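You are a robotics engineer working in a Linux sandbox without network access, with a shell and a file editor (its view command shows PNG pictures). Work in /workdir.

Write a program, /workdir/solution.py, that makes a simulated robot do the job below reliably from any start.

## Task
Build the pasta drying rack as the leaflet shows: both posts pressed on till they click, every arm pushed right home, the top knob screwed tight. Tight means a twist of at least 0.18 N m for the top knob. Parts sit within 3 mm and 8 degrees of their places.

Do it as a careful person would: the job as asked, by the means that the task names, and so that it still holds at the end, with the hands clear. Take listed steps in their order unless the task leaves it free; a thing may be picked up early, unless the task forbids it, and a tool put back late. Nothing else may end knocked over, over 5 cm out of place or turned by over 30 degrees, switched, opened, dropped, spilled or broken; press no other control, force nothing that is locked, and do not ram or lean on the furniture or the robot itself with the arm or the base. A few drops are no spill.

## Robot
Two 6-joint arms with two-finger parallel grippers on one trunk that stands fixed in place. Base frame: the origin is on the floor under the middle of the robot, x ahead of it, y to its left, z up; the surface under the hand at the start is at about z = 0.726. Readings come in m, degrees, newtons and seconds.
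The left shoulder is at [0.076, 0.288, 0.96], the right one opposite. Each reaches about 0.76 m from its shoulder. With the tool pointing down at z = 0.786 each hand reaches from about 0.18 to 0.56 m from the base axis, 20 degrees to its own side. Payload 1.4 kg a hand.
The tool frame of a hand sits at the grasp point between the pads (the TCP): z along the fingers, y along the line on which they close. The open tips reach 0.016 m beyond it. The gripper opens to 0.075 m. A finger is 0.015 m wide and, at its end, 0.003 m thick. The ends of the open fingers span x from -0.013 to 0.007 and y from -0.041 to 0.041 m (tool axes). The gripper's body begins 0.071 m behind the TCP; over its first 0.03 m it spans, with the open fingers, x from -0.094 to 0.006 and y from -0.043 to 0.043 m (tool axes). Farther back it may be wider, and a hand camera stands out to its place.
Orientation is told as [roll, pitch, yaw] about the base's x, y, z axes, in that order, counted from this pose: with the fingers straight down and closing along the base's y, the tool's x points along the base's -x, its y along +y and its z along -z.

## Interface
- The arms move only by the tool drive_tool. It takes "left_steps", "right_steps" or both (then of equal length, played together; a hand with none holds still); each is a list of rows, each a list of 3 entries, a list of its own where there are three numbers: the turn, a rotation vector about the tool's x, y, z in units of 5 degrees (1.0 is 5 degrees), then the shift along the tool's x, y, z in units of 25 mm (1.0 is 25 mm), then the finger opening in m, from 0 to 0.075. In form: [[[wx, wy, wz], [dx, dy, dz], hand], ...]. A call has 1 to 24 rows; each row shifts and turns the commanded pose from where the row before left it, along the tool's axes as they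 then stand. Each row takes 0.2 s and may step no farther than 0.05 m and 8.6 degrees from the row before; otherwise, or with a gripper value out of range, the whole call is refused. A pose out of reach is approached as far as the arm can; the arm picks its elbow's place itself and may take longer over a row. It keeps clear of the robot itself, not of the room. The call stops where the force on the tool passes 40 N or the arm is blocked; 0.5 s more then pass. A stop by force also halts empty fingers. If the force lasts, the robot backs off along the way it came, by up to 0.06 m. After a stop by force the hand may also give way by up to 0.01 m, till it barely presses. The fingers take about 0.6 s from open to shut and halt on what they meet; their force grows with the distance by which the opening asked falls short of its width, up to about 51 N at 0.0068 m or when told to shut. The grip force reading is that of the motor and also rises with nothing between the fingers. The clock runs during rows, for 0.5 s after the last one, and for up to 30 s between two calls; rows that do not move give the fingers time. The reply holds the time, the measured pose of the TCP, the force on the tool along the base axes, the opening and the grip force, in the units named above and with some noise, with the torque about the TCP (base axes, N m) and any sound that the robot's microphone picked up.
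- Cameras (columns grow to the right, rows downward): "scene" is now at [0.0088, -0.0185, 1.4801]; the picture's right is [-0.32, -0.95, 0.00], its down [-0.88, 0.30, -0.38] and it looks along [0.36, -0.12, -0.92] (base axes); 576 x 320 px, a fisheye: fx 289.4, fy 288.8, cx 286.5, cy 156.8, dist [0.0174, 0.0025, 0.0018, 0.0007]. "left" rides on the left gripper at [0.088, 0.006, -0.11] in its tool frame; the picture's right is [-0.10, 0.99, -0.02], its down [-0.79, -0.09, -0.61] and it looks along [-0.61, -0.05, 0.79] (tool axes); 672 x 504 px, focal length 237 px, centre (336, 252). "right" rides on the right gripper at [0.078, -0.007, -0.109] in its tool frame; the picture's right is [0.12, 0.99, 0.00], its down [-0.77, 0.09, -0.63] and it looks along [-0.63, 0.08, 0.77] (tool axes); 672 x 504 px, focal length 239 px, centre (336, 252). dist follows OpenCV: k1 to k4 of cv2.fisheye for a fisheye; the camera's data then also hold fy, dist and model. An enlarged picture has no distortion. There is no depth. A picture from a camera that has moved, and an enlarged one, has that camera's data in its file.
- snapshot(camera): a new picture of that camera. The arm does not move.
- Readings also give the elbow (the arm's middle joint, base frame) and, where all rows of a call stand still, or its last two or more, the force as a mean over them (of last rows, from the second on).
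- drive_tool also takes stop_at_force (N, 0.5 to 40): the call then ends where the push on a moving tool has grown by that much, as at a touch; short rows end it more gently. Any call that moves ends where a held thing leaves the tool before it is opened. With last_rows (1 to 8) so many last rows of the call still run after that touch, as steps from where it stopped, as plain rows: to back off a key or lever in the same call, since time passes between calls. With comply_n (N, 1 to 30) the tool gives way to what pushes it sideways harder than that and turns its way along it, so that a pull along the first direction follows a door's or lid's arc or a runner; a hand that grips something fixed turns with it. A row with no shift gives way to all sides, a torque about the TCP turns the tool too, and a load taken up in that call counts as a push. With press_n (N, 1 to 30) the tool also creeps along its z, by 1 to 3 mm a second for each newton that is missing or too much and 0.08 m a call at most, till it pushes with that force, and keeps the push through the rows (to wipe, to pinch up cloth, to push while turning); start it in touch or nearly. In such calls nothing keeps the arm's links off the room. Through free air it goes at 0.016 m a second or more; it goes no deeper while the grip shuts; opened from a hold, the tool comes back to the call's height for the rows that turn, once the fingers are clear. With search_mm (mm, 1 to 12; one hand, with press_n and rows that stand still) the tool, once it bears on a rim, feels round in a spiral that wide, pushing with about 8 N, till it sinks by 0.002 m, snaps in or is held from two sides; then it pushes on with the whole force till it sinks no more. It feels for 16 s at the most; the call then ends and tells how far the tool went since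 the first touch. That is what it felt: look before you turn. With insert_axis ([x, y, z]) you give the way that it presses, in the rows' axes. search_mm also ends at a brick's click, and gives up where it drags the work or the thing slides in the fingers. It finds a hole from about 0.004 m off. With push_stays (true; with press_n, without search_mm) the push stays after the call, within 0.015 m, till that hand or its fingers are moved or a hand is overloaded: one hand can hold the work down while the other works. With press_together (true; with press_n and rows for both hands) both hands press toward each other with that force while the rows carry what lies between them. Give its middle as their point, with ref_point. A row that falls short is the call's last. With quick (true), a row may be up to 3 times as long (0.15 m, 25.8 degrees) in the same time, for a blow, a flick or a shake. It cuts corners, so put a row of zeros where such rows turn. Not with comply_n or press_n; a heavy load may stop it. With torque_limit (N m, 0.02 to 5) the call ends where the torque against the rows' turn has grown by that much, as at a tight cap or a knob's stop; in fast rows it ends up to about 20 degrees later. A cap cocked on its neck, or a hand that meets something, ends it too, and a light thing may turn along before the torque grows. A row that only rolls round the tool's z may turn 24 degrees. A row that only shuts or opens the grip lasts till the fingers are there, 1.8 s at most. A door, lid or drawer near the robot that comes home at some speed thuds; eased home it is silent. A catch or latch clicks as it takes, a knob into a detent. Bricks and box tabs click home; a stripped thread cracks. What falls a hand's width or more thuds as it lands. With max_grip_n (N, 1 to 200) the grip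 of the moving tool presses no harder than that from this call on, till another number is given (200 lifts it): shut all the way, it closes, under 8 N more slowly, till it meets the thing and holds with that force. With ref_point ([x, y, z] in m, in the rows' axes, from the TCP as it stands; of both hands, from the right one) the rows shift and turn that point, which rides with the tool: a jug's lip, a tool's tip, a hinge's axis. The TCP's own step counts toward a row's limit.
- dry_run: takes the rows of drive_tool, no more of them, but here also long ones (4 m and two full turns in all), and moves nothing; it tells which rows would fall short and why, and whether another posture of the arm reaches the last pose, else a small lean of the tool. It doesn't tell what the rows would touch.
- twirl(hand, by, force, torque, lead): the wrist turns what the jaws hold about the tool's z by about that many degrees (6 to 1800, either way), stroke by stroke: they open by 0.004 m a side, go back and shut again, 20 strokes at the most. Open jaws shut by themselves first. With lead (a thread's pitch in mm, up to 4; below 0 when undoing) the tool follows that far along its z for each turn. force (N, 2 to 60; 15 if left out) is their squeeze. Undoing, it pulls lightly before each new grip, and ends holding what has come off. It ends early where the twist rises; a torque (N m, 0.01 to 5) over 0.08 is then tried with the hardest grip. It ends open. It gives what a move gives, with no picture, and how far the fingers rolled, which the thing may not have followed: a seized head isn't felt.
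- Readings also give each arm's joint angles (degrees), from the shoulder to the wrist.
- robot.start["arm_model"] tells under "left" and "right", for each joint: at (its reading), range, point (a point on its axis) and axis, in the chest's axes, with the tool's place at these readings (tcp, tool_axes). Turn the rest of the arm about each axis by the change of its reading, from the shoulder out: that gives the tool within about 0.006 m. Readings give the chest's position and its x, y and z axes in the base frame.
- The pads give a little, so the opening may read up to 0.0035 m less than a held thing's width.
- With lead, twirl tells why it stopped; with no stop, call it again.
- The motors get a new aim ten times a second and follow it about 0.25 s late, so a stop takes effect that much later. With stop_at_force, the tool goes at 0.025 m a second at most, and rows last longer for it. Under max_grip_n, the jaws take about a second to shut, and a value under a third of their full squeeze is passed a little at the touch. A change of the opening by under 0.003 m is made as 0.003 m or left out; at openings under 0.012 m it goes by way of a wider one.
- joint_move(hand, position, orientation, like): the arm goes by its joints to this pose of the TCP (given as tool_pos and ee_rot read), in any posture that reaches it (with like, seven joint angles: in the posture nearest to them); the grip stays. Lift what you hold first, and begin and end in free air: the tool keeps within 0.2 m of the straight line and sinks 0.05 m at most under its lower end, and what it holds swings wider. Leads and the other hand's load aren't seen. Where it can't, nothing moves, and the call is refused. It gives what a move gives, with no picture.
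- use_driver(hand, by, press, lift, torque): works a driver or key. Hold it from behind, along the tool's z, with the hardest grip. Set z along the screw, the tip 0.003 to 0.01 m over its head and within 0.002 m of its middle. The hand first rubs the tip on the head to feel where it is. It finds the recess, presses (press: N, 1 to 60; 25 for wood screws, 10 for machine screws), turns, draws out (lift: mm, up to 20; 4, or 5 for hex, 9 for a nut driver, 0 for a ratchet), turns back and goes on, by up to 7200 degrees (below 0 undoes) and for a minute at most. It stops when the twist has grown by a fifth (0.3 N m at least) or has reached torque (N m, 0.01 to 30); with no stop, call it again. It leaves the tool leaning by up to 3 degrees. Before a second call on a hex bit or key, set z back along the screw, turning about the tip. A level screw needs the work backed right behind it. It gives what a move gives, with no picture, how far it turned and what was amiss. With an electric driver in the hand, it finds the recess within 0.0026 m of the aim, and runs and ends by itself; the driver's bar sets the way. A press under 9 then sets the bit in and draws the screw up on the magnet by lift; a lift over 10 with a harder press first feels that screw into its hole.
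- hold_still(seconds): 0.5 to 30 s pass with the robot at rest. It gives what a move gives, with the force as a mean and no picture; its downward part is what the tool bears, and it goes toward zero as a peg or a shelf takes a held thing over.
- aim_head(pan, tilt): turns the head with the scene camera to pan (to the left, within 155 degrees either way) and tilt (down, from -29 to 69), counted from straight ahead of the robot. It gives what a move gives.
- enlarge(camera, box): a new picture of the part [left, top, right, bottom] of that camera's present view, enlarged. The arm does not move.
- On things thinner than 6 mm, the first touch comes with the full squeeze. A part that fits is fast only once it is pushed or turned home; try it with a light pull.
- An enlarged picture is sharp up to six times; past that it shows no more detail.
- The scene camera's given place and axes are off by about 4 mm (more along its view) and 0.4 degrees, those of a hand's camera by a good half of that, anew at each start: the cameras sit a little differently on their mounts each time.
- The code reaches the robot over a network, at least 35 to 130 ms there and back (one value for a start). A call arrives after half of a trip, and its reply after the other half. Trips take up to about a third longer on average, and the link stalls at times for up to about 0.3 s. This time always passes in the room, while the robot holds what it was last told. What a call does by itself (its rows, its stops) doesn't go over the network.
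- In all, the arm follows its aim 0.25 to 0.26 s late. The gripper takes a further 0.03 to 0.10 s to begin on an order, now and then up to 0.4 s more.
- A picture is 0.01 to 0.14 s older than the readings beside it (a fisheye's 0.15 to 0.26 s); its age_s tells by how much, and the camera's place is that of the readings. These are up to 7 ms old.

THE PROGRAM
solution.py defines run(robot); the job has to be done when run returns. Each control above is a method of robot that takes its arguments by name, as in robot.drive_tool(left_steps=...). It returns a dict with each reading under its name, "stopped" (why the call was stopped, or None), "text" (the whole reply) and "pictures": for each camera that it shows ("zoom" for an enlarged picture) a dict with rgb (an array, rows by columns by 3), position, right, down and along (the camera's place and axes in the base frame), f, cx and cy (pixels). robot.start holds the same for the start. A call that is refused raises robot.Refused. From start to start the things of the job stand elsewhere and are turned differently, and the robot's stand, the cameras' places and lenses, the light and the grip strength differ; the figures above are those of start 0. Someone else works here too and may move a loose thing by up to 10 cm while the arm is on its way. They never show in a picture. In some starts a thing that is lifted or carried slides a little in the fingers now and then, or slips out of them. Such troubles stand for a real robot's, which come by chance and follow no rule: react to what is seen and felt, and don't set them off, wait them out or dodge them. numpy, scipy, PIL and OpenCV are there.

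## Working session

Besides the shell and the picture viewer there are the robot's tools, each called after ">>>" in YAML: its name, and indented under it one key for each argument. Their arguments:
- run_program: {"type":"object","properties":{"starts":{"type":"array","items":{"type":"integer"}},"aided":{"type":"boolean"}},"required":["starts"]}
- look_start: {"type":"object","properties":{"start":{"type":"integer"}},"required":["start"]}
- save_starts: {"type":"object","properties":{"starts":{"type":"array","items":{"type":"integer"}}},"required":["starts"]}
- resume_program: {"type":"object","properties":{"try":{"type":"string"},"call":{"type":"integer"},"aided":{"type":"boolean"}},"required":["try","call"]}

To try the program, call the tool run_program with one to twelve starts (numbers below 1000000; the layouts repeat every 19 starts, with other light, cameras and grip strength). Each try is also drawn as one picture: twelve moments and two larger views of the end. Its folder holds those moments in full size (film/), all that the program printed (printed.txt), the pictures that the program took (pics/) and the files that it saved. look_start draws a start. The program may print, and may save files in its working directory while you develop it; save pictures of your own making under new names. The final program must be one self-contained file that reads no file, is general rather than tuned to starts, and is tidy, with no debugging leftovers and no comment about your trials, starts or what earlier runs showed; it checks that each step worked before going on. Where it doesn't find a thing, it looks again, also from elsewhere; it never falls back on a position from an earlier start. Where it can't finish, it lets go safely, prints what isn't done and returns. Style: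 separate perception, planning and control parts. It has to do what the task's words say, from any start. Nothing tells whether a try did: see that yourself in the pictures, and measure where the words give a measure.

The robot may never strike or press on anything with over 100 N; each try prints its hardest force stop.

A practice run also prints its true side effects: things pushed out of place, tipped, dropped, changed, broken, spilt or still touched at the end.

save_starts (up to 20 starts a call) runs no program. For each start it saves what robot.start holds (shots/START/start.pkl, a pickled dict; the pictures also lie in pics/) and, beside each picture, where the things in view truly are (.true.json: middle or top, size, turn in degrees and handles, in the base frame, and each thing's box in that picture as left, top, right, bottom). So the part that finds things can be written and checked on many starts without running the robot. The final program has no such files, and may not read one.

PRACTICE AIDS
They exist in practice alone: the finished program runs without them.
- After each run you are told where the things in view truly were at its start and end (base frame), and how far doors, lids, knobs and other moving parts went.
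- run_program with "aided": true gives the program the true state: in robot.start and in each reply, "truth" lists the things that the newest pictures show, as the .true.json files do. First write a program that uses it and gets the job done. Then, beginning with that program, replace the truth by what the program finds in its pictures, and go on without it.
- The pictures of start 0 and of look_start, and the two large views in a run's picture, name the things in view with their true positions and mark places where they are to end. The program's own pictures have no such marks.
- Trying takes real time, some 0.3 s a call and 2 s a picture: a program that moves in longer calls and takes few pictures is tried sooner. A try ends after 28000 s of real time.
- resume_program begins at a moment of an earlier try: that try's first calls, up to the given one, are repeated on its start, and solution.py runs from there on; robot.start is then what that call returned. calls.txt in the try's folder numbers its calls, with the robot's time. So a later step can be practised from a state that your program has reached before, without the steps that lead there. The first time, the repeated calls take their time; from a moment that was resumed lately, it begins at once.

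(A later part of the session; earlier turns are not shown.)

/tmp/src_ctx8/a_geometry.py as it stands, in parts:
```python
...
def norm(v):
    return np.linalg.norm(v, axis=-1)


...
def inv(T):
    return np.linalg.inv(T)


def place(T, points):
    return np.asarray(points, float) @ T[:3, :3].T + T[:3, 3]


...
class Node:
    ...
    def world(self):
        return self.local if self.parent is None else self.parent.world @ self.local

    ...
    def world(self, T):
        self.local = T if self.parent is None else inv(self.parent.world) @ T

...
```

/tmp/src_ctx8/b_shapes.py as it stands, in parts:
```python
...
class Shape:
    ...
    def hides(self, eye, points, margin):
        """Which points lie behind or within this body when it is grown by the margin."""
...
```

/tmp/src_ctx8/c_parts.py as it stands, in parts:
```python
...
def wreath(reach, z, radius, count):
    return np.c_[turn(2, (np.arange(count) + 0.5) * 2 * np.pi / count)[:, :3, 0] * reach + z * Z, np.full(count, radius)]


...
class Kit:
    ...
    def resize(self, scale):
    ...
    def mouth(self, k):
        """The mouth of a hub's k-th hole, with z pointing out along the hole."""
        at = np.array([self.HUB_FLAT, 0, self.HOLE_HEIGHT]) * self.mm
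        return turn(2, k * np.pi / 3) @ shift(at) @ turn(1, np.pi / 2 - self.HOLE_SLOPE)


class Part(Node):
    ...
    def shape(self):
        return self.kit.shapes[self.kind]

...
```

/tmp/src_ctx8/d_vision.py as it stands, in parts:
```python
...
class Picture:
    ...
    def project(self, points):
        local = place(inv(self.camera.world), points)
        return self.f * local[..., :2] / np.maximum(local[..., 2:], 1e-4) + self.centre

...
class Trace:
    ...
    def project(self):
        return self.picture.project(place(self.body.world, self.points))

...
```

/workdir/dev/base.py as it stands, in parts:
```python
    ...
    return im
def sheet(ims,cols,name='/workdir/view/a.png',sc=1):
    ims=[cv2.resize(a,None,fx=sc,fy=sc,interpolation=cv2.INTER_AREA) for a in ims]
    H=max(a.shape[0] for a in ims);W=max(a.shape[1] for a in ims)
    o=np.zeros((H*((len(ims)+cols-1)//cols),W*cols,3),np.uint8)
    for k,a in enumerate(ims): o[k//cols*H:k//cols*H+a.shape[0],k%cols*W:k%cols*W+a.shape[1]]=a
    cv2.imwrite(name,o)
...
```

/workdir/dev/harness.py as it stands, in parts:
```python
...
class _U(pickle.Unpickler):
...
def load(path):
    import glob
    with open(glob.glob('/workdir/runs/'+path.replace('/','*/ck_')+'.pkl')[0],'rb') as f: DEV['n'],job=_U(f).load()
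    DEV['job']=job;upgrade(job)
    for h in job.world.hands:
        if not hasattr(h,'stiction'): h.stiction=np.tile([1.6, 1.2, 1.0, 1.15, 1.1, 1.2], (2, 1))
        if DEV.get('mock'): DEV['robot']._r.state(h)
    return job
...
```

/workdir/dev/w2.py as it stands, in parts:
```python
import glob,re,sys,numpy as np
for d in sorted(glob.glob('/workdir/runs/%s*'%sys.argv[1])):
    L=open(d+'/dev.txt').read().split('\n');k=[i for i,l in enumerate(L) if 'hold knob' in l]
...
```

```bash
cd /workdir && dev/lg 048_start105 | awk -F'[# ]' '$2>=235 && $2<=372' | grep -v "creep\|lean 0\.\|lean 1" | cut -c1-150; dev/lg 048_start105 | awk -F'[# ]' '$2>=372 && $2<=470' | grep -v "creep\|lean" | cut -c1-150
```

```text
#238 look 0.72(71)/0.91(559) 0.97(53)/0.89(46) [-0.2 1.2 17.5 0. 0.9 0.8] doubt 0.26 [350. -36.7 749.7]
#244 look 0.87(78)/0.93(560) 0.98(54)/0.89(47) [1. -0.4 17.4 0.8 1.1 0.3] doubt 0.25 [350.2 -36.6 749.9]
#247 look 0.93(75)/0.91(559) 0.98(53)/0.88(44) [-0.1 1.4 17.5 0.4 0.2 0.4] doubt 0.28 [350.2 -36.6 749.9]
#251 look 0.90(76)/0.91(559) 0.98(52)/0.89(44) [-0.1 0.5 17.7 0.2 0.2 0.5] doubt 0.27 [350.2 -36.6 750. ]
#257 lean 0 True [0.5 1.3 9.1 0. 0. 0.2] [-3.93 3.33 -1.54]
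#259 look 0.83(81)/0.93(558) 0.95(40)/1.00(24) [1.4 0.3 10.2 1.5 -0.5 0.1] doubt 1.65 [350.2 -37.2 750.1]
#261 look 1.00(3)/0.89(553) 1.00(20)/0.92(25) [1.6 0.2 40.8 1.7 -0.6 -0.8] doubt 0.63 [350.4 -37. 750.1]
#267 look 1.00(4)/0.89(553) 0.74(25)/0.80(26) [-0.4 -0.8 17.8 0.5 -0.7 0.6] doubt 0.46 [350.2 -37.1 750.1]
#271 look 0.87(7)/0.90(552) 0.74(25)/0.79(27) [-1.5 -0.2 17.3 0.6 0. 0.3] doubt 0.37 [350.6 -37. 750.1]
#279 look 0.62(7)/0.89(552) 0.92(28)/0.83(28) [0.1 -1.1 17.4 0.3 0.7 -0.3] doubt 0.48 [350.7 -37. 750.1]
#285 look 0.81(10)/0.89(554) 1.00(25)/0.82(29) [-1.4 -0.2 17.5 0.2 0.7 0.1] doubt 0.37 [350.7 -36.9 750.1]
#292 lean 0 True [0.9 1.8 14.4 0.4 -0.1 -0.2] [3.25 2.48 0.6 ]
#294 look 0.57(4)/0.91(553) 1.00(28)/0.91(27) [3.5 1.1 16. 0.4 -0.5 -0.3] doubt 0.54 [351.1 -36.1 750.1]
#298 lean 0 True [1.9 0.7 15.2 0.1 -0.4 -0.1] [-2.4 0.17 -2.59]
#300 look 0.81(9)/0.90(553) 1.00(25)/0.95(16) [2.3 0.7 15.4 0.3 -0.3 -0.1] doubt 0.61 [351. -35.8 750.2]
#304 look 0.79(9)/0.90(554) 0.99(27)/0.91(28) [-0.5 -0.1 17.8 -0.4 0.3 0.3] doubt 0.46 [350.8 -35.8 750.2]
#311 lean 0 True [1. -0.2 13.9 0.1 -0.4 -0.1] [-2.39 -1.54 -0.64]
#313 look 0.82(11)/0.90(554) 0.99(25)/1.00(13) [0.7 -0.4 14.5 0.1 -0.3 -0.1] doubt 1.49 [351.3 -35.4 750.2]
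#317 lean 0 True [0.5 0.2 13.9 0. -0.3 -0.2] [-0.58 0.02 0.24]
#319 look 0.75(10)/0.91(553) 1.00(24)/1.00(13) [0.7 -0.4 14.6 0.2 -0.5 -0.1] doubt 1.64 [351.5 -35.1 750.3]
#324 look 0.78(10)/0.90(554) 1.00(25)/0.83(28) [0.7 0.8 17.7 -0.2 0.8 -0.5] doubt 0.50 [351.3 -35.3 750.3]
#327 look 0.79(9)/0.90(553) 1.00(26)/0.91(27) [-0. -0.1 18.2 -0.5 1.1 -0.7] doubt 0.55 [351.3 -35.2 750.3]
#333 lean 0 True [0.7 -0. 11.8 0.1 -0.1 -0. ] [-3.68 -2.06 -2.16]
#335 look 0.71(13)/0.89(552) 0.99(27)/1.00(12) [1. -0.5 12.3 -0.2 -0.7 0.1] doubt 1.76 [351.6 -35.1 750.3]
#339 lean 0 True [0.4 0.5 12.6 0. -0.2 -0.1] [0.06 1.61 -0.02]
#341 look 0.81(13)/0.91(552) 0.99(25)/1.00(12) [1.2 -0.5 13.4 0.2 -0.7 0.2] doubt 1.74 [351.5 -35. 750.4]
#352 look 0.69(15)/0.88(556) 0.98(32)/0.95(17) [-0.1 -1. 15.3 0.5 0.2 0.4] doubt 0.61 [351.3 -38.4 750.5]
#356 look 0.76(13)/0.89(557) 0.99(30)/0.92(19) [0.2 -0.7 15.2 0.8 0.6 0.3] doubt 0.57 [351.8 -39.6 750.6]
#363 lean 0 True [0.9 0. 11.2 0.2 -0.3 -0.1] [-4.36 -1.34 -2.53]
#365 look 0.76(13)/0.90(556) 0.99(26)/1.00(14) [1. -0.6 14.7 0.8 -0.3 -0.4] doubt 1.70 [352.9 -36.5 750.6]
#369 lean 0 True [2.1 -0.5 13. 0.3 -0.5 -0.3] [-3.91 -1.13 -2.68]
#371 look 0.80(12)/0.91(556) 1.00(26)/1.00(14) [1.4 -0.5 14.7 0.3 -0.5 -0.3] doubt 1.73 [353.5 -35. 750.6]
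#371 Trouble: the arm doesn't go in
#371 checkpoint trouble371 t=799 cpu=55
#387 find turn [0.34 0.35 0.34 0.35 0.34 0.33 0.31 0.31 0.31 0.3 0.3 0.3 0.29 0.3 0.3 ]
#387 find turn [0.78 0.81 0.81 0.91 0.9 0.89 0.88 0.82 0.74 0.73 0.72 0.71 0.69 0.7 0.71]
#387 recovered {}
#387 face 10.481761251138124 [-34.084 80.411 -0. ]
#387 hold hub left 0.1 17.2 tilt 140 71 [0.388 -0.115 0.909]
#391 rack 0.89(649)/0.89(436) [388.8 -115.5 750.3] lon0.4 arm7.6(1.00,0.00,0) hub0.7
#395 take hub (([-0.5, 0.7, -0.7, 0.2, -0.2, 0. ]), 0.0523)
#402 rack 0.91(654)/0.90(331) [378.5 -88.3 750.3] lon0.4 arm7.6(1.00,0.00,0) hub0.1
#404 face 0.703322300775197 [-23.839 53.25 -0. ]
#404 hold hub left 0.1 17.2 tilt 140 71 [0.378 -0.088 0.908]
#408 rack 0.90(643)/0.91(380) [378.4 -88.5 750.3] lon0.4 arm7.6(0.99,0.00,0) hub0.2
#412 take hub (([-0.1, 0.9, -0.6, 0.4, -0.2, -0.3]), 0.0523)
#418 rack 0.90(650)/0.87(361) [367. -64.5 750.2] lon0.5 arm7.6(0.99,0.00,0) hub0.1
#420 face 0.050537477879316076 [-12.397 29.249 -0. ]
#420 hold hub left 0.1 17.2 tilt 140 71 [0.367 -0.064 0.908]
#424 rack 0.90(664)/0.86(385) [367. -64.5 750.2] lon0.5 arm7.6(0.99,0.00,0) hub0.2
#428 take hub (([0. , 1.1, 0. , -0.1, -0. , -0.2]), 0.0523)
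#435 rack 0.90(672)/0.86(353) [355.9 -38.7 750.2] lon0.5 arm7.6(0.99,0.00,0) hub0.2
#437 face 0.03330065943215601 [-1.368 3.439 -0. ]
#441 in hand arm 0.90 [-1.9 -0.2 0.6 -0.6 0.4 0.4]
#443 look 0.86(6)/0.91(572) 0.82(25)/0.92(28) [-4.4 1.8 41.6 -0.6 1.4 0.7] doubt 0.62 [356. -38.7 750.2]
#454 look 1.00(4)/0.92(572) 0.77(27)/0.79(24) [0.5 -1. 17.8 0.3 0.1 0.3] doubt 0.50 [355.9 -38.7 750.3]
#460 look 0.80(5)/0.89(572) 0.99(28)/0.78(25) [0. 0.3 17.5 0.8 0.3 0.4] doubt 0.55 [355.8 -38.7 750.3]
#468 look 0.85(11)/0.91(569) 1.00(25)/1.00(8) [2.4 0.6 10.2 0.5 -1. -0.6] doubt 1.83 [356.1 -38.3 750.3]
#468 hold arm left 0.5 119.3 tilt 145 29 [0.368 0.051 0.913]
```

```bash
cd /workdir && cat > dev/v.py <<'E'
import sys,glob,cv2,numpy as np
d=glob.glob('/workdir/runs/'+sys.argv[1])[0];cols=int(sys.argv[2]);sc=float(sys.argv[3]);ims=[]
for n in sys.argv[4:]:
    n,*k=n.split('.')
    for f in sorted(glob.glob(d+'/f%04d_*%s.jpg'%(int(n),''.join(k)))):
        im=cv2.imread(f);im=cv2.resize(im,None,fx=sc*672/im.shape[1],fy=sc*672/im.shape[1],interpolation=cv2.INTER_AREA);cv2.putText(im,f.split('/')[-1],(2,12),0,0.45,(0,255,255));ims.append(im)
H=max(i.shape[0] for i in ims);W=max(i.shape[1] for i in ims);rows=-(-len(ims)//cols);o=np.zeros((rows*H,cols*W,3),np.uint8)
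for k,i in enumerate(ims): o[k//cols*H:k//cols*H+i.shape[0],k%cols*W:k%cols*W+i.shape[1]]=i
cv2.imwrite('/workdir/view/a.png',o)
E
python dev/v.py 048_start105 4 0.6 261 285 352 371; dev/lg 048_start105 | awk -F'[# ]' '$2>=200 && $2<=235' | grep -v "creep\|lean 0\.\|lean 1" | cut -c1-150
```

```text
#201 take hub (([0.7, 0.1, -0.8, 0. , -0. , -0.2]), 0.0523)
#207 rack 0.89(288)/0.81(174) [350.6 -36.2 749.6] lon0.0 hub0.1
#209 face 0.18947448931090313 [2.842 1.081 -0. ]
#209 hold arm left 0.8 96.9 tilt 240 29 [0.383 0.106 0.748]
#211 hold arm right 1.4 95.6 tilt 250 29 [0.376 -0.198 0.748]
#214 locate arm 0.98(128) 0.95(521) 0.98 [-0.3 1.7 1.3 0.2 -0.2 0.1]
#215 locate arm 1.00(118) 0.98(414) 1.00 [-0.4 -2.2 0.4 -0.1 -0.4 0.2]
#219 take arm (([-0. , 1.2, -0.2, 0.1, -0.2, -0.1]), 0.0101) (([-0.2, -1.7, 0.4, -0.2, -0.2, -0. ]), 0.0101)
#221 in hand arm 0.93 [-0.5 0.1 1.6 0.1 -0.2 -0. ]
#222 in hand arm 0.84 [-0.5 -0.3 0.2 -0.5 -0.3 0.2]
#226 in hand arm 0.94 [-0.4 -0.1 1. -0. -0.1 -0. ]
#229 in hand arm 0.86 [-0.9 0.2 0.8 0. 0. 0. ]
#231 look 0.90(83)/0.91(561) 0.96(55)/0.94(47) [0.6 -2.3 43.1 -0.6 0.1 0.1] doubt 0.32 [350.4 -36.5 749.6]
```

View /workdir/view/a.png

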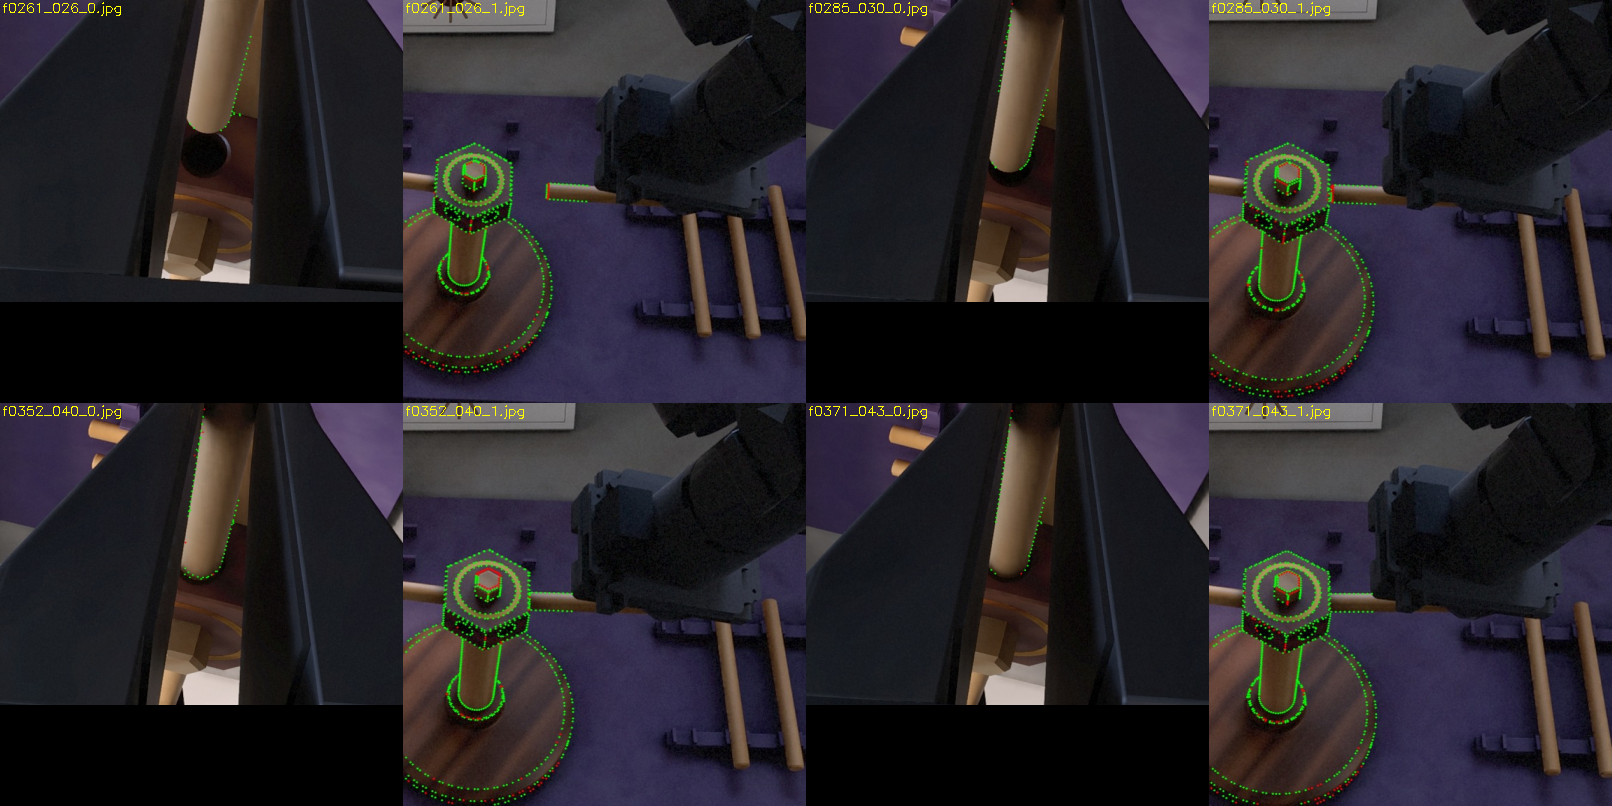

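```bash
cd /workdir && cat src/b_shapes.py | sed -n 1,104p; sed -n 1,100p src/c_parts.py; cat > dev/r1.py <<'E'
exec(open('dev/ld.py').read())
fit,w=_U(open(glob.glob('runs/048_start105/k0261*')[0],'rb')).load()
h=w.hands[1];p=fit.pictures[0];hub=[x for x in w.rack if x.kind=='hub'][0];eye=p.camera.world[:3,3]
print(h.camera.local[:3,3],h.width,h.held.local[:3,3])
k=min(range(6),key=lambda k:norm((hub.world@w.kit.mouth(k))[:3,3]-h.tool.world[:3,3]))
pts=place(hub.world@w.kit.mouth(k),wreath(0.0056,0,0,8)[:,:3])
print(p.project(pts).round(), place(inv(h.tool.world),pts)[0])
for b,n in zip(h.bodies,'palm cam f+ f- l1 l2 l3'.split()):
    print(n,b.shape.hides(place(inv(b.world),eye),place(inv(b.world),pts),b.shape.slack)*1)
E
python dev/r1.py
```

```text
# ======================================================================================
# Models: the shapes of the kit's parts and of the hands
# ======================================================================================


class Shape:
    """A rigid body as convex pieces (which hide things) and the edges that a camera can see on it.

    An edge sample is a row of: point, tangent, the normals of its two faces, weight as a crease.
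    """

    def __init__(self, pale=False, slack=-0.3 * MM):
        self.pale, self.slack = pale, slack
        self.pieces, self.cones = [], []
        self.centre, self.radius = np.zeros(3), 0.0
        self.edges = np.zeros((0, 13))
        self.corners, self.balls = np.zeros((0, 3)), np.zeros((0, 4))

    def add_piece(self, corners):
        planes = ConvexHull(corners).equations
        self.pieces.append(planes[np.unique(planes.round(5) + 0.0, axis=0, return_index=True)[1]])
        self.corners = np.r_[self.corners, corners]
        self.centre = (self.corners.min(0) + self.corners.max(0)) / 2
        self.radius = norm(self.corners - self.centre).max()

    def add_edges(self, points, tangents, first, second, weight):
        columns = np.broadcast_arrays(points, unit(tangents), unit(first), unit(second))
        self.edges = np.r_[self.edges, np.c_[np.hstack(columns), np.full(len(points), weight)]]

    def add_line(self, a, b, first, second, weight, spacing=1.5 * MM):
        count = max(2, int(norm(b - a) / spacing))
        self.add_edges(a + np.outer((np.arange(count) + 0.5) / count, b - a), b - a, first, second, weight)

    @staticmethod
    def ring(radius, phase=None):
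        """Points and outward normals of a circle, or of a hexagon with a flat that faces the angle phase."""
        count = 6 * int(np.clip(radius / (1.5 * MM), 4, 30))
        angle = (np.arange(count) + 0.5) * 2 * np.pi / count - np.pi / 6
        flat = angle if phase is None else angle - wrap(angle, np.pi / 3)
        outward = lambda a: turn(2, a + (phase or 0))[:, :3, 0]
        return outward(angle) * (radius / np.cos(angle - flat))[:, None], outward(flat)

    def add_mark(self, T, radius, phase=None, weight=1.0):
        """The rim of a hole or an inlay in the face whose normal is the z axis of T."""
        points, outward = self.ring(radius, phase)
        self.add_edges(place(T, points), np.cross(Z, outward) @ T[:3, :3].T, T[:3, 2], T[:3, 2], weight)

    def add_turned(self, profile, phase=None, ends=(True, True)):
        """A round or six-sided solid about z. The profile lists (z, radius, weight as a crease)."""
        slopes = [(0, -1)] + [(b[0] - a[0], a[1] - b[1]) for a, b in zip(profile, profile[1:])] + [(0, 1)]
        for i, (z, radius, weight) in enumerate(profile):
            if (i > 0 or ends[0]) and (i < len(profile) - 1 or ends[1]):
                points, outward = self.ring(radius, phase)
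                below, above = (outward * s[0] + Z * s[1] for s in slopes[i:i + 2])
                self.add_edges(points + z * Z, np.cross(Z, outward), below, above, weight)
        sides = 16 if phase is None else 6
        spokes = turn(2, (np.arange(sides) + 0.5) * 2 * np.pi / sides + (phase or 0))[:, :3, 0]
        if phase is not None:
            spokes = spokes / np.cos(np.pi / 6)
        for (z0, r0, _), (z1, r1, _) in zip(profile, profile[1:]):
            low, high = spokes * r0 + z0 * Z, spokes * r1 + z1 * Z
            if z1 - z0 > 1.3 * MM:
                self.add_piece(np.r_[low, high])
                if phase is None:
                    self.cones.append((z0, r0, z1, r1))
                else:
                    for k in range(6):
                        self.add_line(low[k], high[k], spokes[k] + spokes[k - 1], spokes[k] + spokes[(k + 1) % 6], 1.0)

    def outline(self, eye):
        """Edge samples that face the eye: points, tangents, outward normals (0 on a crease) and weights."""
        points, tangents, first, second = (self.edges[:, i:i + 3] for i in (0, 3, 6, 9))
        sight = unit(eye - points)
        a, b = (first * sight).sum(1), (second * sight).sum(1)
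        contour = (a > 0) != (b > 0)
        weight = np.where(contour, 1.0, self.edges[:, 12] * (np.minimum(a, b) > 0.12))
        rows = [np.c_[points, tangents, (first + second) * contour[:, None], weight][weight > 0]]
        for z0, r0, z1, r1 in self.cones:
            cosine = (r0 + (r1 - r0) * (eye[2] - z0) / (z1 - z0)) / (norm(eye[:2]) + 1e-9)
            if abs(cosine) < 1:
                count = int(np.clip((z1 - z0) / (1.5 * MM), 1, 50))
                t = (np.arange(count)[:, None] + 0.5) / count
                for out in turn(2, heading(eye) + np.arccos(cosine) * np.array([-1, 1]))[:, :3, 0]:
                    along = out * (r1 - r0) + Z * (z1 - z0)
                    rows.append(np.c_[out * r0 + Z * z0 + t * along, np.tile(np.r_[unit(along), out, 1], (count, 1))])
        rows = np.vstack(rows)
        return rows[:, 0:3], rows[:, 3:6], rows[:, 6:9], rows[:, 9]

    def hides(self, eye, points, margin):
        """Which points lie behind or within this body when it is grown by the margin."""
        hidden = np.zeros(len(points), bool)
        if norm(np.cross(unit(points - eye), self.centre - eye)).min() > self.radius + margin:
            return hidden
        for planes in self.pieces:
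            at_eye = planes[:, :3] @ eye + planes[:, 3] - margin
            if at_eye.max() < 0:
                continue
            slope = (points - eye) @ planes[:, :3].T + 1e-12
            t = -at_eye / slope
            enter = np.where(slope < 0, t, 0).max(1)
            hidden |= enter < np.where(slope > 0, t, 1).min(1).clip(max=1)
        return hidden


def box(x, y, z):
    return np.array(list(itertools.product(x, y, z)), float) * MM


def prism(axis, centre, radius, span):
    """The corners of an eight-sided stand-in for a cylinder along a coordinate axis; lengths in mm."""
    spokes = turn(axis, (np.arange(8) + 0.5) * np.pi / 4)[:, :3, (axis + 1) % 3] * radius * 1.08
    return np.vstack([spokes + centre + np.eye(3)[axis] * end for end in span]) * MM


def beads(start, end, radius):
    """A row of overlapping balls, each as x, y, z and radius."""
    count = 1 + int(np.ceil(norm(np.subtract(end, start)) / (1.2 * radius)))
    return np.c_[np.linspace(start, end, count), np.full(count, radius)]


def wreath(reach, z, radius, count):
    return np.c_[turn(2, (np.arange(count) + 0.5) * 2 * np.pi / count)[:, :3, 0] * reach + z * Z, np.full(count, radius)]


def place_balls(T, balls):
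    return np.c_[place(T, balls[:, :3]), balls[:, 3]]


class Kit:
    """The rack's parts. Each stands on its origin with z up; sizes are in mm of a kit of scale 1."""

    COUNT = {"foot": 1, "long post": 1, "hub": 2, "arm": 12, "short post": 1, "knob": 1}
    HEIGHT = {"foot": 31.9, "long post": 180, "hub": 24.3, "arm": 140.6, "short post": 72.8, "knob": 27.7}
    HEX, HUB_FLAT, HOLE_HEIGHT, HOLE_SLOPE, HOLE_DEPTH = 7.5, 26.25, 14.2, 4 * DEG, 15.2
    # For a part on another: how high it sits, how it is turned, and how far it goes from the first touch.
    SEATS = {("long post", "foot"): (17.2, 0, 14.7), ("hub", "long post"): (142.5, 0, 37.5),
             ("short post", "long post"): (167.3, 0, 12.7), ("hub", "short post"): (37.3, 30, 23.6),
             ("knob", "short post"): (61.6, 0, 11.2)}
    MASS = {"foot": 0.19, "long post": 0.05, "hub": 0.035, "arm": 0.009, "short post": 0.015, "knob": 0.01}
    BOARD, BOARD_THICK = (149.3, 385.7), 9

    def __init__(self, scale):
        self.resize(scale)

    def resize(self, scale):
        self.mm = scale * MM
        self.shapes = {kind: Shape(pale=kind not in ("foot", "hub")) for kind in self.COUNT}
        foot, post, hub, arm, stub, knob = self.shapes.values()
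        six, flat = self.HEX, self.HUB_FLAT

        self._turned(foot, [(0.4, 75, 0), (11.1, 75, 0.3), (16, 67.85, 1)])
        self._turned(foot, [(16, 22.2, 0), (31.3, 20.6, 0.5), (31.9, 19.9, 0.5)], None, (False, True))
        foot.add_mark(shift(31.9 * self.mm * Z), six * self.mm, 0, 2.0)
        foot.balls = np.r_[wreath(66, 8.5, 9, 30), wreath(50, 8.5, 9, 18), wreath(32, 8.5, 9, 12), wreath(12, 22, 10, 8)]

        self._turned(post, [(0, six - 1.1, 0.5), (1.1, six, 0.5), (14.7, six, 0)], 0, (True, False))
        self._turned(post, [(14.7, 12, 0.5), (15.7, 13, 0.5), (141.3, 13, 0.5), (142.3, 12, 0.5)])
        self._turned(post, [(142.3, six, 0), (178.9, six, 0.5), (180, six - 1.1, 0.5)], 0, (False, True))
        post.balls = np.r_[beads(8 * Z, 8 * Z, 8.5), beads(25 * Z, 132 * Z, 13), beads(150 * Z, 172 * Z, 8.5)]

        self._turned(hub, [(0, flat - 0.8, 0.5), (0.8, flat, 0.5), (23.5, flat, 0.5), (24.3, flat - 0.8, 0.5)], 0)
        for radius, phase in ((17.5, None), (20.75, None), (six, 0)):
            hub.add_mark(shift(24.3 * self.mm * Z), radius * self.mm, phase)
        hub.add_mark(turn(0, np.pi), six * self.mm, 0)
        for k in range(6):
            hub.add_mark(self.mouth(k) @ turn(1, self.HOLE_SLOPE), 6 * self.mm)
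        hub.balls = np.r_[wreath(18, 12, 12.5, 6), beads(12 * Z, 12 * Z, 12.5)]

        self._turned(arm, [(0, 4.7, 0.3), (0.8, 5.5, 0.3), (139.8, 5.5, 0.3), (140.6, 4.7, 0.3)])
        arm.balls = beads(4 * Z, 136.6 * Z, 5.8)

        self._turned(stub, [(0, 12.2, 0.3), (0.8, 13, 0.3), (36.5, 13, 0.3), (37.3, 12.2, 0.3)])
        self._turned(stub, [(37.3, six, 0), (59.8, six, 0.5), (60.9, six - 1.1, 0.5)], np.pi / 6, (False, True))
        self._turned(stub, [(60.9, 3.4, 0), (72, 3.4, 0), (72.8, 2.7, 0)], None, (False, True))
        stub.add_mark(turn(0, np.pi), six * self.mm, 0)
        stub.balls = np.r_[beads(11 * Z, 26 * Z, 13), beads(44 * Z, 53 * Z, 8.5), beads(64 * Z, 68 * Z, 4)]

        self._turned(knob, [(0, 11.7, 0), (0.5, 12.15, 0), (5, 12.15, 0), (11, 14.9, 0), (20.9, 14.9, 0), (25.2, 11.05, 0), (27.7, 7.3, 0)])
        knob.balls = beads(15 * Z, 15 * Z, 15)

        board = self.shapes["board"] = Shape()
        (a, b), gaps = self.BOARD, (-1, 1)
        board.add_piece(box((-a, a), (-b, b), (-self.BOARD_THICK, 0)) * scale)
        for i in gaps:
            board.add_line(*(np.array([i * a, j * (b - 15), 0]) * self.mm for j in gaps), Z, Z, 1.0, 8 * MM)
            board.add_line(*(np.array([j * (a - 15), i * b, 0]) * self.mm for j in gaps), Z, Z, 1.0, 4 * MM)
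        rails = [(x, i * y, 6.5, 8.7) for x in (24, -70.5) for i in gaps for y in np.linspace(144, 354, 36)]
        board.balls = np.vstack(rails + [(x, i * 49, 6, 7) for x in (76, 106) for i in gaps])
        for shape in self.shapes.values():
            shape.balls = shape.balls * self.mm

    def _turned(self, shape, profile, phase=None, ends=(True, True)):
        shape.add_turned([(z * self.mm, r * self.mm, weight) for z, r, weight in profile], phase, ends)

    def seats(self, kind, under):
        """The poses that a part may have when it is home on the part under it."""
        if kind == "arm":
            return [self.mouth(k) @ shift(-self.HOLE_DEPTH * self.mm * Z) for k in range(6)]
        height, phase, _ = self.SEATS[kind, under]
        return [shift(height * self.mm * Z) @ turn(2, (phase + 60 * k) * DEG) for k in range(6)]

    def entry(self, kind, under):
        """How far a part goes along its axis from its first touch until it is home."""
        return self.mm * (self.HOLE_DEPTH if kind == "arm" else self.SEATS[kind, under][2])
[ 0.079 -0.006 -0.109] 0.0101 [-0.086  0.002  0.038]
[[337. 224.]
 [315. 237.]
 [308. 262.]
 [321. 284.]
 [347. 289.]
 [369. 276.]
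 [376. 251.]
 [362. 230.]] [-0.109  0.001  0.05 ]
palm [1 1 1 1 1 1 1 1]
cam [0 0 0 0 0 0 0 0]
f+ [0 0 0 0 0 0 0 0]
f- [0 0 1 0 0 0 0 0]
l1 [0 0 0 0 0 0 0 0]
l2 [0 0 0 0 0 0 0 0]
l3 [0 0 0 0 0 0 0 0]
```

```bash
cd /workdir && f() { dev/lg $1 | awk -F'[# ]' -v a=$2 -v b=$3 '$2>=a && $2<=b' | grep -E "look|hold|face|Trouble" | sed 's/doubt//;s/look//' | awk '{if($2~/^[01]\./){$3="";sub(/\/.*/,"",$2)};print}' | cut -c1-110; }; f 048_start105 515 712 | tail -n 24; echo; f 048_start111 300 506 | tail -n 30
```

```text
#573 0.68(32)  [-0.6 1. 18.1 0.5 0.3 1. ] 0.30 [352. -35.6 750.4]
#577 0.65(30)  [-0.7 -0.5 16.1 0.2 0.9 0.7] 0.28 [352. -35.6 750.4]
#585 0.69(29)  [1.3 -0.7 13.7 -0. -0.8 -0.3] 1.36 [352.3 -35.4 750.4]
#591 0.66(29)  [2.5 -1. 13.9 -0.3 -0.9 -0.9] 1.30 [352.1 -35.5 750.5]
#599 0.71(35)  [-2.6 -0. 20.1 0.7 2. -0.3] 0.27 [352.2 -35.4 750.5]
#603 0.68(33)  [-1.5 -0.1 17.3 0.8 0.8 0.7] 0.29 [352. -35.4 750.5]
#607 0.68(34)  [-1.8 -0.1 17.9 0.6 0.7 0.8] 0.28 [352.1 -35.4 750.5]
#611 0.41(52)  [4.3 1.3 18.1 0.5 0. 1.5] 0.41 [352.1 -35.4 750.5]
#620 0.75(64)  [1.3 -0.7 12.8 -0.1 -2.3 -0.2] 1.37 [352.2 -35.2 750.5]
#626 0.80(48)  [1.9 -0.7 12.6 0.2 -1.1 -0.4] 1.37 [352.4 -35.1 750.5]
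#630 0.62(33)  [-2.1 0. 18.9 0.3 1.5 -0. ] 0.28 [352.4 -35. 750.6]
#635 0.78(33)  [-1.8 -0. 17.5 0.6 0.3 1.5] 0.30 [352.4 -35.1 750.6]
#641 0.70(29)  [-1.8 -0.2 17.9 0.3 1.4 0.6] 0.28 [352.4 -35.1 750.6]
#644 0.54(22)  [2.7 0.3 17.9 0.3 1. 0.2] 0.37 [352.3 -35.1 750.6]
#653 0.79(47)  [-1. -0.3 14.7 -0. -1.1 -0.5] 1.57 [353. -34.7 750.6]
#659 0.74(31)  [-2.3 0.1 15.1 0.5 0.8 -0.5] 0.52 [353. -34.6 750.6]
#664 0.65(27)  [-2.1 -0.1 18.5 0. 0.3 0.1] 0.33 [353.2 -34.5 750.6]
#670 0.46(48)  [3.4 0.6 18.2 -0.2 -0.6 0.3] 0.36 [353.3 -34.4 750.6]
#674 0.78(29)  [-1.1 -0.2 16.1 -0.3 0.4 0.3] 0.39 [353.1 -34.5 750.6]
#678 0.69(31)  [-2.1 -0.1 18.7 0.2 -0.2 0.4] 0.31 [353.3 -34.5 750.6]
#687 0.48(50)  [3.1 0.6 16.3 0.5 -0.8 -0.2] 0.33 [353. -34.5 750.6]
#693 0.42(44)  [5.1 1.4 16.2 0.5 -0.9 -0.3] 0.34 [353.1 -34.4 750.7]
#693 Trouble: the arm doesn't go in
#709 face -3.309421169300644 [1.76 -0.85 -0. ]

#311 Trouble: the arm can't be brought to its seat as it is held
#324 face -1.356113776890267 [-1.259 -2.048 -0. ]
#328 Trouble: the arm can't be brought to its seat as it is held
#362 face -1.3506238199692993 [-1.267 -2.034 -0. ]
#362 hold arm left 4.3 62.9 tilt 260 30 [0.309 0.246 0.747]
#364 hold arm right 3.8 86.6 tilt 110 30 [0.307 -0.152 0.747]
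#385 0.98(45)  [2.3 1.6 42.3 -0.8 -0.5 0.5] 1.14 [308.3 37.5 749. ]
#392 1.00(84)  [0.8 1.7 19.5 0. 0.7 0.5] 1.63 [308.4 37.7 749.1]
#397 0.97(94)  [-0.4 0.6 17.4 -0.3 1.2 0.5] 1.03 [308.4 37.6 749.1]
#403 0.97(152)  [0.9 0. 11.1 -0.5 -0.1 0.4] 1.51 [308.5 37.7 749.1]
#405 0.88(176)  [-2.6 0.6 41.4 -0.4 0. 0.4] 1.02 [308.5 37.7 749.1]
#409 0.91(378)  [2.9 0.5 19.1 0.6 -1.3 -0.1] 0.71 [308.7 37.8 749.2]
#413 0.91(386)  [0.7 -0.2 18.3 -0. -0.5 0.1] 0.64 [308.7 37.8 749.2]
#422 0.94(401)  [0. 0.4 15.3 1.7 -0.2 -0.1] 0.90 [308.7 41.6 749.3]
#428 0.94(419)  [-1.3 -0.6 12.9 -0. 0.2 0.2] 1.02 [308.7 42.7 749.3]
#433 0.92(380)  [0.5 1.1 19.6 0.3 -0.3 -0. ] 0.64 [309. 42.9 749.3]
#436 0.92(387)  [0.2 0.7 18.6 0.5 -0.2 -0.1] 0.62 [309. 42.9 749.3]
#445 0.92(389)  [2.2 -1.5 16.7 0.1 -0.2 -0.6] 0.66 [308.7 43.4 749.4]
#451 0.93(407)  [-0.3 -0.1 14.9 0.3 0.1 -0.2] 0.91 [308.5 43.5 749.4]
#455 0.92(387)  [0.1 -0.2 19. 0.2 -0.1 -0. ] 0.64 [308.9 43.6 749.4]
#464 0.92(388)  [2.9 -1.4 16.9 0.3 -0.2 -0.8] 0.66 [308.8 43.9 749.5]
#470 0.92(396)  [0.3 -0.8 16.5 -0.1 -0.4 -0.6] 0.66 [308.6 43.9 749.5]
#474 0.92(385)  [0. 0.5 19. 0. -0.2 0.1] 0.64 [308.7 43.9 749.5]
#483 0.93(404)  [0.2 0.2 15.1 0.5 0.3 -0.5] 0.89 [308.7 44.5 749.6]
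#489 0.93(406)  [-0.1 -0.1 14.7 0.6 -0.3 -0.2] 0.96 [308.9 45.4 749.6]
#489 Trouble: the arm doesn't go in
```

```bash
cd /workdir && python dev/v.py 048_start105 4 0.6 607 611 626 693; cp view/a.png view/b.png; python dev/v.py 048_start111 4 0.6 405 413 422 489; python -c "
import cv2,numpy as np
cv2.imwrite('view/a.png',np.vstack([cv2.imread('view/b.png'),cv2.imread('view/a.png')]))"; dev/lg 048_start111 | awk -F'[# ]' '$2>=409 && $2<=428' | cut -c1-120
```

```text
#409 look 0.91(378)/0.93(577) 0.99(62)/0.88(64) [2.9 0.5 19.1 0.6 -1.3 -0.1] doubt 0.71 [308.7 37.8 749.2]
#413 look 0.91(386)/0.94(575) 0.98(61)/0.90(64) [0.7 -0.2 18.3 -0. -0.5 0.1] doubt 0.64 [308.7 37.8 749.2]
#414 creep [5.6 -0.7 16.5 -0.1 -0.3 -0.8]
#415 creep [1.9 0.8 15.5 -0.4 0.2 0. ]
#416 creep [0.1 0.7 13.6 0. 0.6 -0.3]
#417 lean 0.0 True [0.7 1.2 12.2 0.3 -0.1 -0.3] [-0.03 -3.26 -1.6 ]
#418 lean 0.75 True [0.2 1.3 11.4 0.4 0. -0.3] [0.7 -3.18 -0.15]
#419 lean 1.5 True [0.5 1.2 10.1 0.4 -0. -0.1] [-0.44 -4.12 -0.35]
#420 lean 0 True [0.4 1.3 10.8 0.3 -0. -0.1] [-0.32 -0.43 -1.13]
#422 look 0.94(401)/0.93(537) 1.00(52)/0.95(49) [0. 0.4 15.3 1.7 -0.2 -0.1] doubt 0.90 [308.7 41.6 749.3]
#423 lean 0.0 True [-0.3 -1. 14.2 0.2 -0.4 -0.2] [-4.76 -3.55 -0.51]
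#424 lean 0.75 True [-0.5 -0.8 13.7 0.3 -0.4 -0.1] [-3.85 -5.2 0.05]
#425 lean 1.5 True [-0.4 -0.7 13.1 0.1 -0.2 -0. ] [-4.12 -6.43 0.03]
#426 lean 0 True [-1. 0.7 12.7 0. 0.3 0.2] [-2.31 -0.94 -0.05]
#428 look 0.94(419)/0.94(535) 1.00(46)/0.96(47) [-1.3 -0.6 12.9 -0. 0.2 0.2] doubt 1.02 [308.7 42.7 749.3]
```

View /workdir/view/a.png

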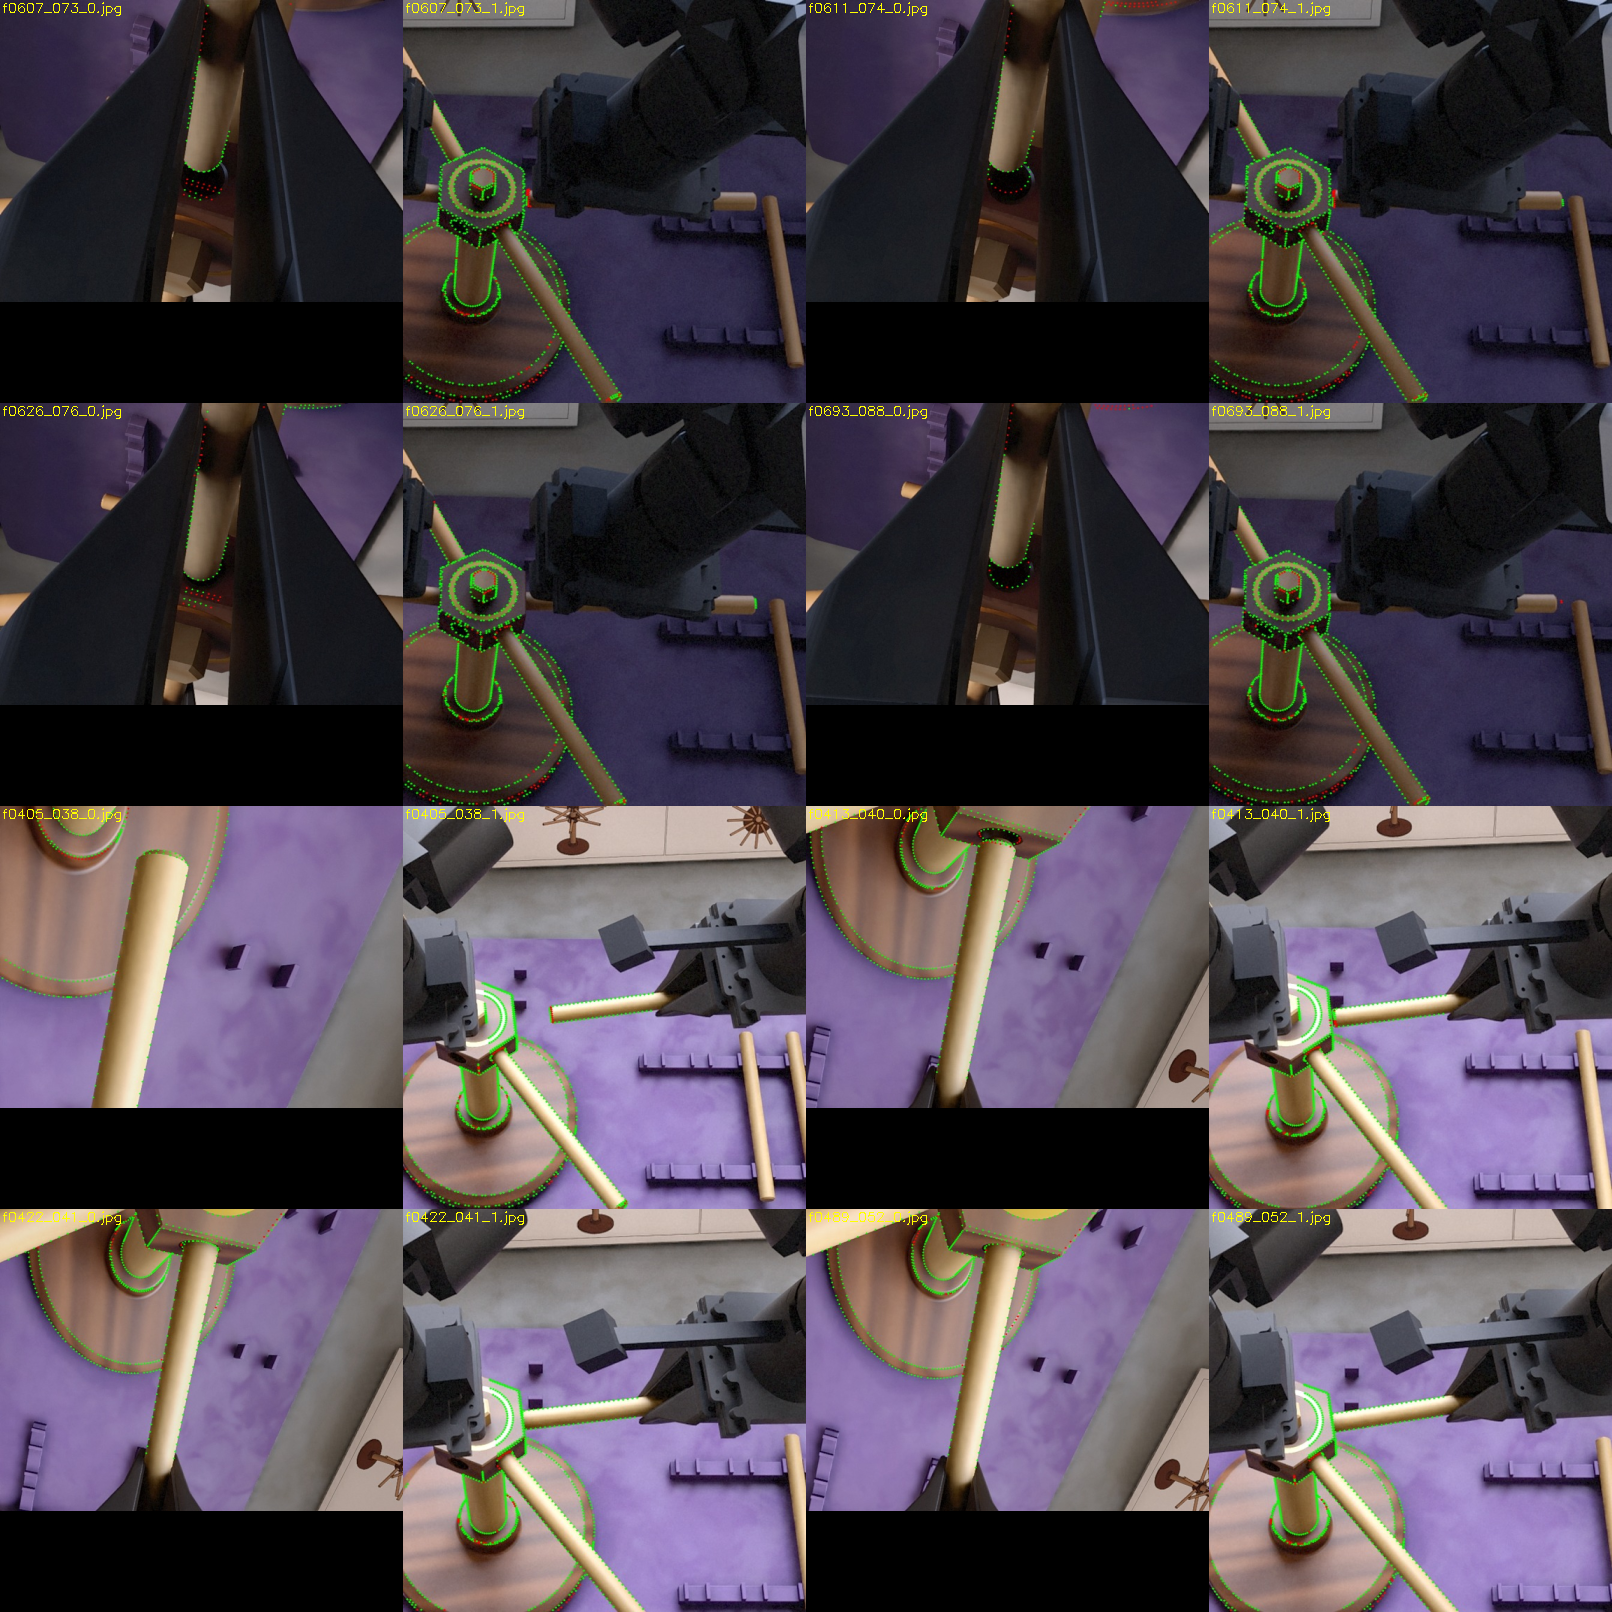

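```bash
cd /workdir && dev/lg 048_start110 | awk -F'[# ]' '$2>=571 && $2<=606' | grep -E "hold|look|in hand" | cut -c1-130;  dev/lg 048_start110 | awk -F'[# ]' '$2>=606 && $2<=761' | grep -E "hold|Trou" | cut -c1-130; dev/lg 048_start111 | awk -F'[# ]' '$2>=838 && $2<=869' | grep -E "hold|look|in hand"| cut -c1-130; dev/lg 048_start120 | awk -F'[# ]' '$2>=142 && $2<=166' | grep -E "hold|look|in hand"| cut -c1-130;  python dev/v.py 048_start110 4 0.6 605; cp view/a.png view/b.png; python dev/v.py 048_start111 2 0.6 869;cp view/a.png view/c.png; python dev/v.py 048_start120 2 0.6 166; python -c "
import cv2,numpy as np
cv2.imwrite('view/a.png',np.vstack([cv2.imread('view/b.png'),np.hstack([cv2.imread('view/c.png'),cv2.imread('view/a.png')])]))"
```

```text
#571 hold short post left 2.0 28.3 tilt 130 45 [0.486 0.238 0.745]
#579 in hand short post 0.74 [-1.8 0.1 1.1 0.7 -0.1 -0.3]
#583 in hand short post 0.59 [-0.2 -0.2 -0. 0.2 0.1 0.6]
#585 look 0.81(625)/0.96(210) 0.83(46)/0.00(0) [-1.2 0.1 39.7 -0.4 0.2 -0.1] doubt 0.77 [319.5 31.7 748.2]
#595 look 0.84(546)/0.96(161) 0.75(98)/0.00(0) [2.7 -1.4 15.5 0.4 -0.9 0.9] doubt 0.55 [319.7 31.9 748.2]
#602 look 0.85(550)/0.96(166) 0.60(93)/0.00(0) [-1.3 1.6 14.9 1.5 -0.3 0.1] doubt 0.57 [319.7 32. 748.2]
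#603 in hand short post 0.57 [-0.1 -0.2 -0.2 0.1 0.1 0.1]
#605 look 0.85(549)/0.96(166) 0.60(93)/0.00(0) [-1.4 1.3 14.8 1.5 -0.2 0.2] doubt 0.60 [319.7 32. 748.2]
#626 hold short post left 2.9 29.4 tilt 125 45 [0.425 0.232 0.745]
#661 Trouble: the short post and its seat aren't both seen
#681 hold short post left 4.3 30.2 tilt 130 45 [0.427 0.23 0.745]
#709 Trouble: the short post and its seat aren't both seen
#728 hold short post left 5.4 25.4 tilt 125 45 [0.428 0.228 0.745]
#843 hold hub left 0.5 21.9 tilt 140 73 [0.514 0.333 0.742]
#850 in hand hub 0.92 [-0.8 0.1 0.2 0.1 -0.1 -0.1]
#853 in hand hub 0.70 [0.4 -0.1 0.3 -0.6 -1.2 0.5]
#855 look 0.94(615)/0.96(516) 0.63(230)/0.00(0) [-1.3 1.1 48.2 -0.3 -1.2 0.4] doubt 0.54 [306.3 45. 749.7]
#866 look 0.90(567)/0.94(576) 0.56(230)/0.00(0) [-0.9 -0.9 28. 0.4 0.3 0.2] doubt 0.54 [306.3 45. 749.7]
#867 in hand hub 0.70 [-0.5 0.1 -0.5 0.8 1.7 -0.3]
#869 look 0.87(569)/0.94(579) 0.56(230)/0.00(0) [-1.3 -0.8 27.5 0.9 1.6 0. ] doubt 0.52 [306.3 45. 749.7]
#147 hold hub right 0.5 22.2 tilt 140 74 [0.49 -0.318 0.731]
#158 in hand hub 0.91 [-0.9 0. 0.5 0. -0.1 -0. ]
#161 in hand hub 0.76 [0.3 0.1 -0.2 -0. -0.1 -0.1]
#163 look 0.89(184)/0.95(190) 0.61(231)/0.00(0) [0.3 -1.3 61.9 -0.4 -0.2 -0. ] doubt 0.85 [292.8 -67.8 740.6]
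#164 in hand hub 0.77 [-0. -0. 0. 0. 0. 0.]
#166 look 0.89(184)/0.95(191) 0.62(231)/0.00(0) [0.3 -1.3 61.9 -0.4 -0.2 0. ] doubt 0.85 [292.8 -67.7 740.6]
```

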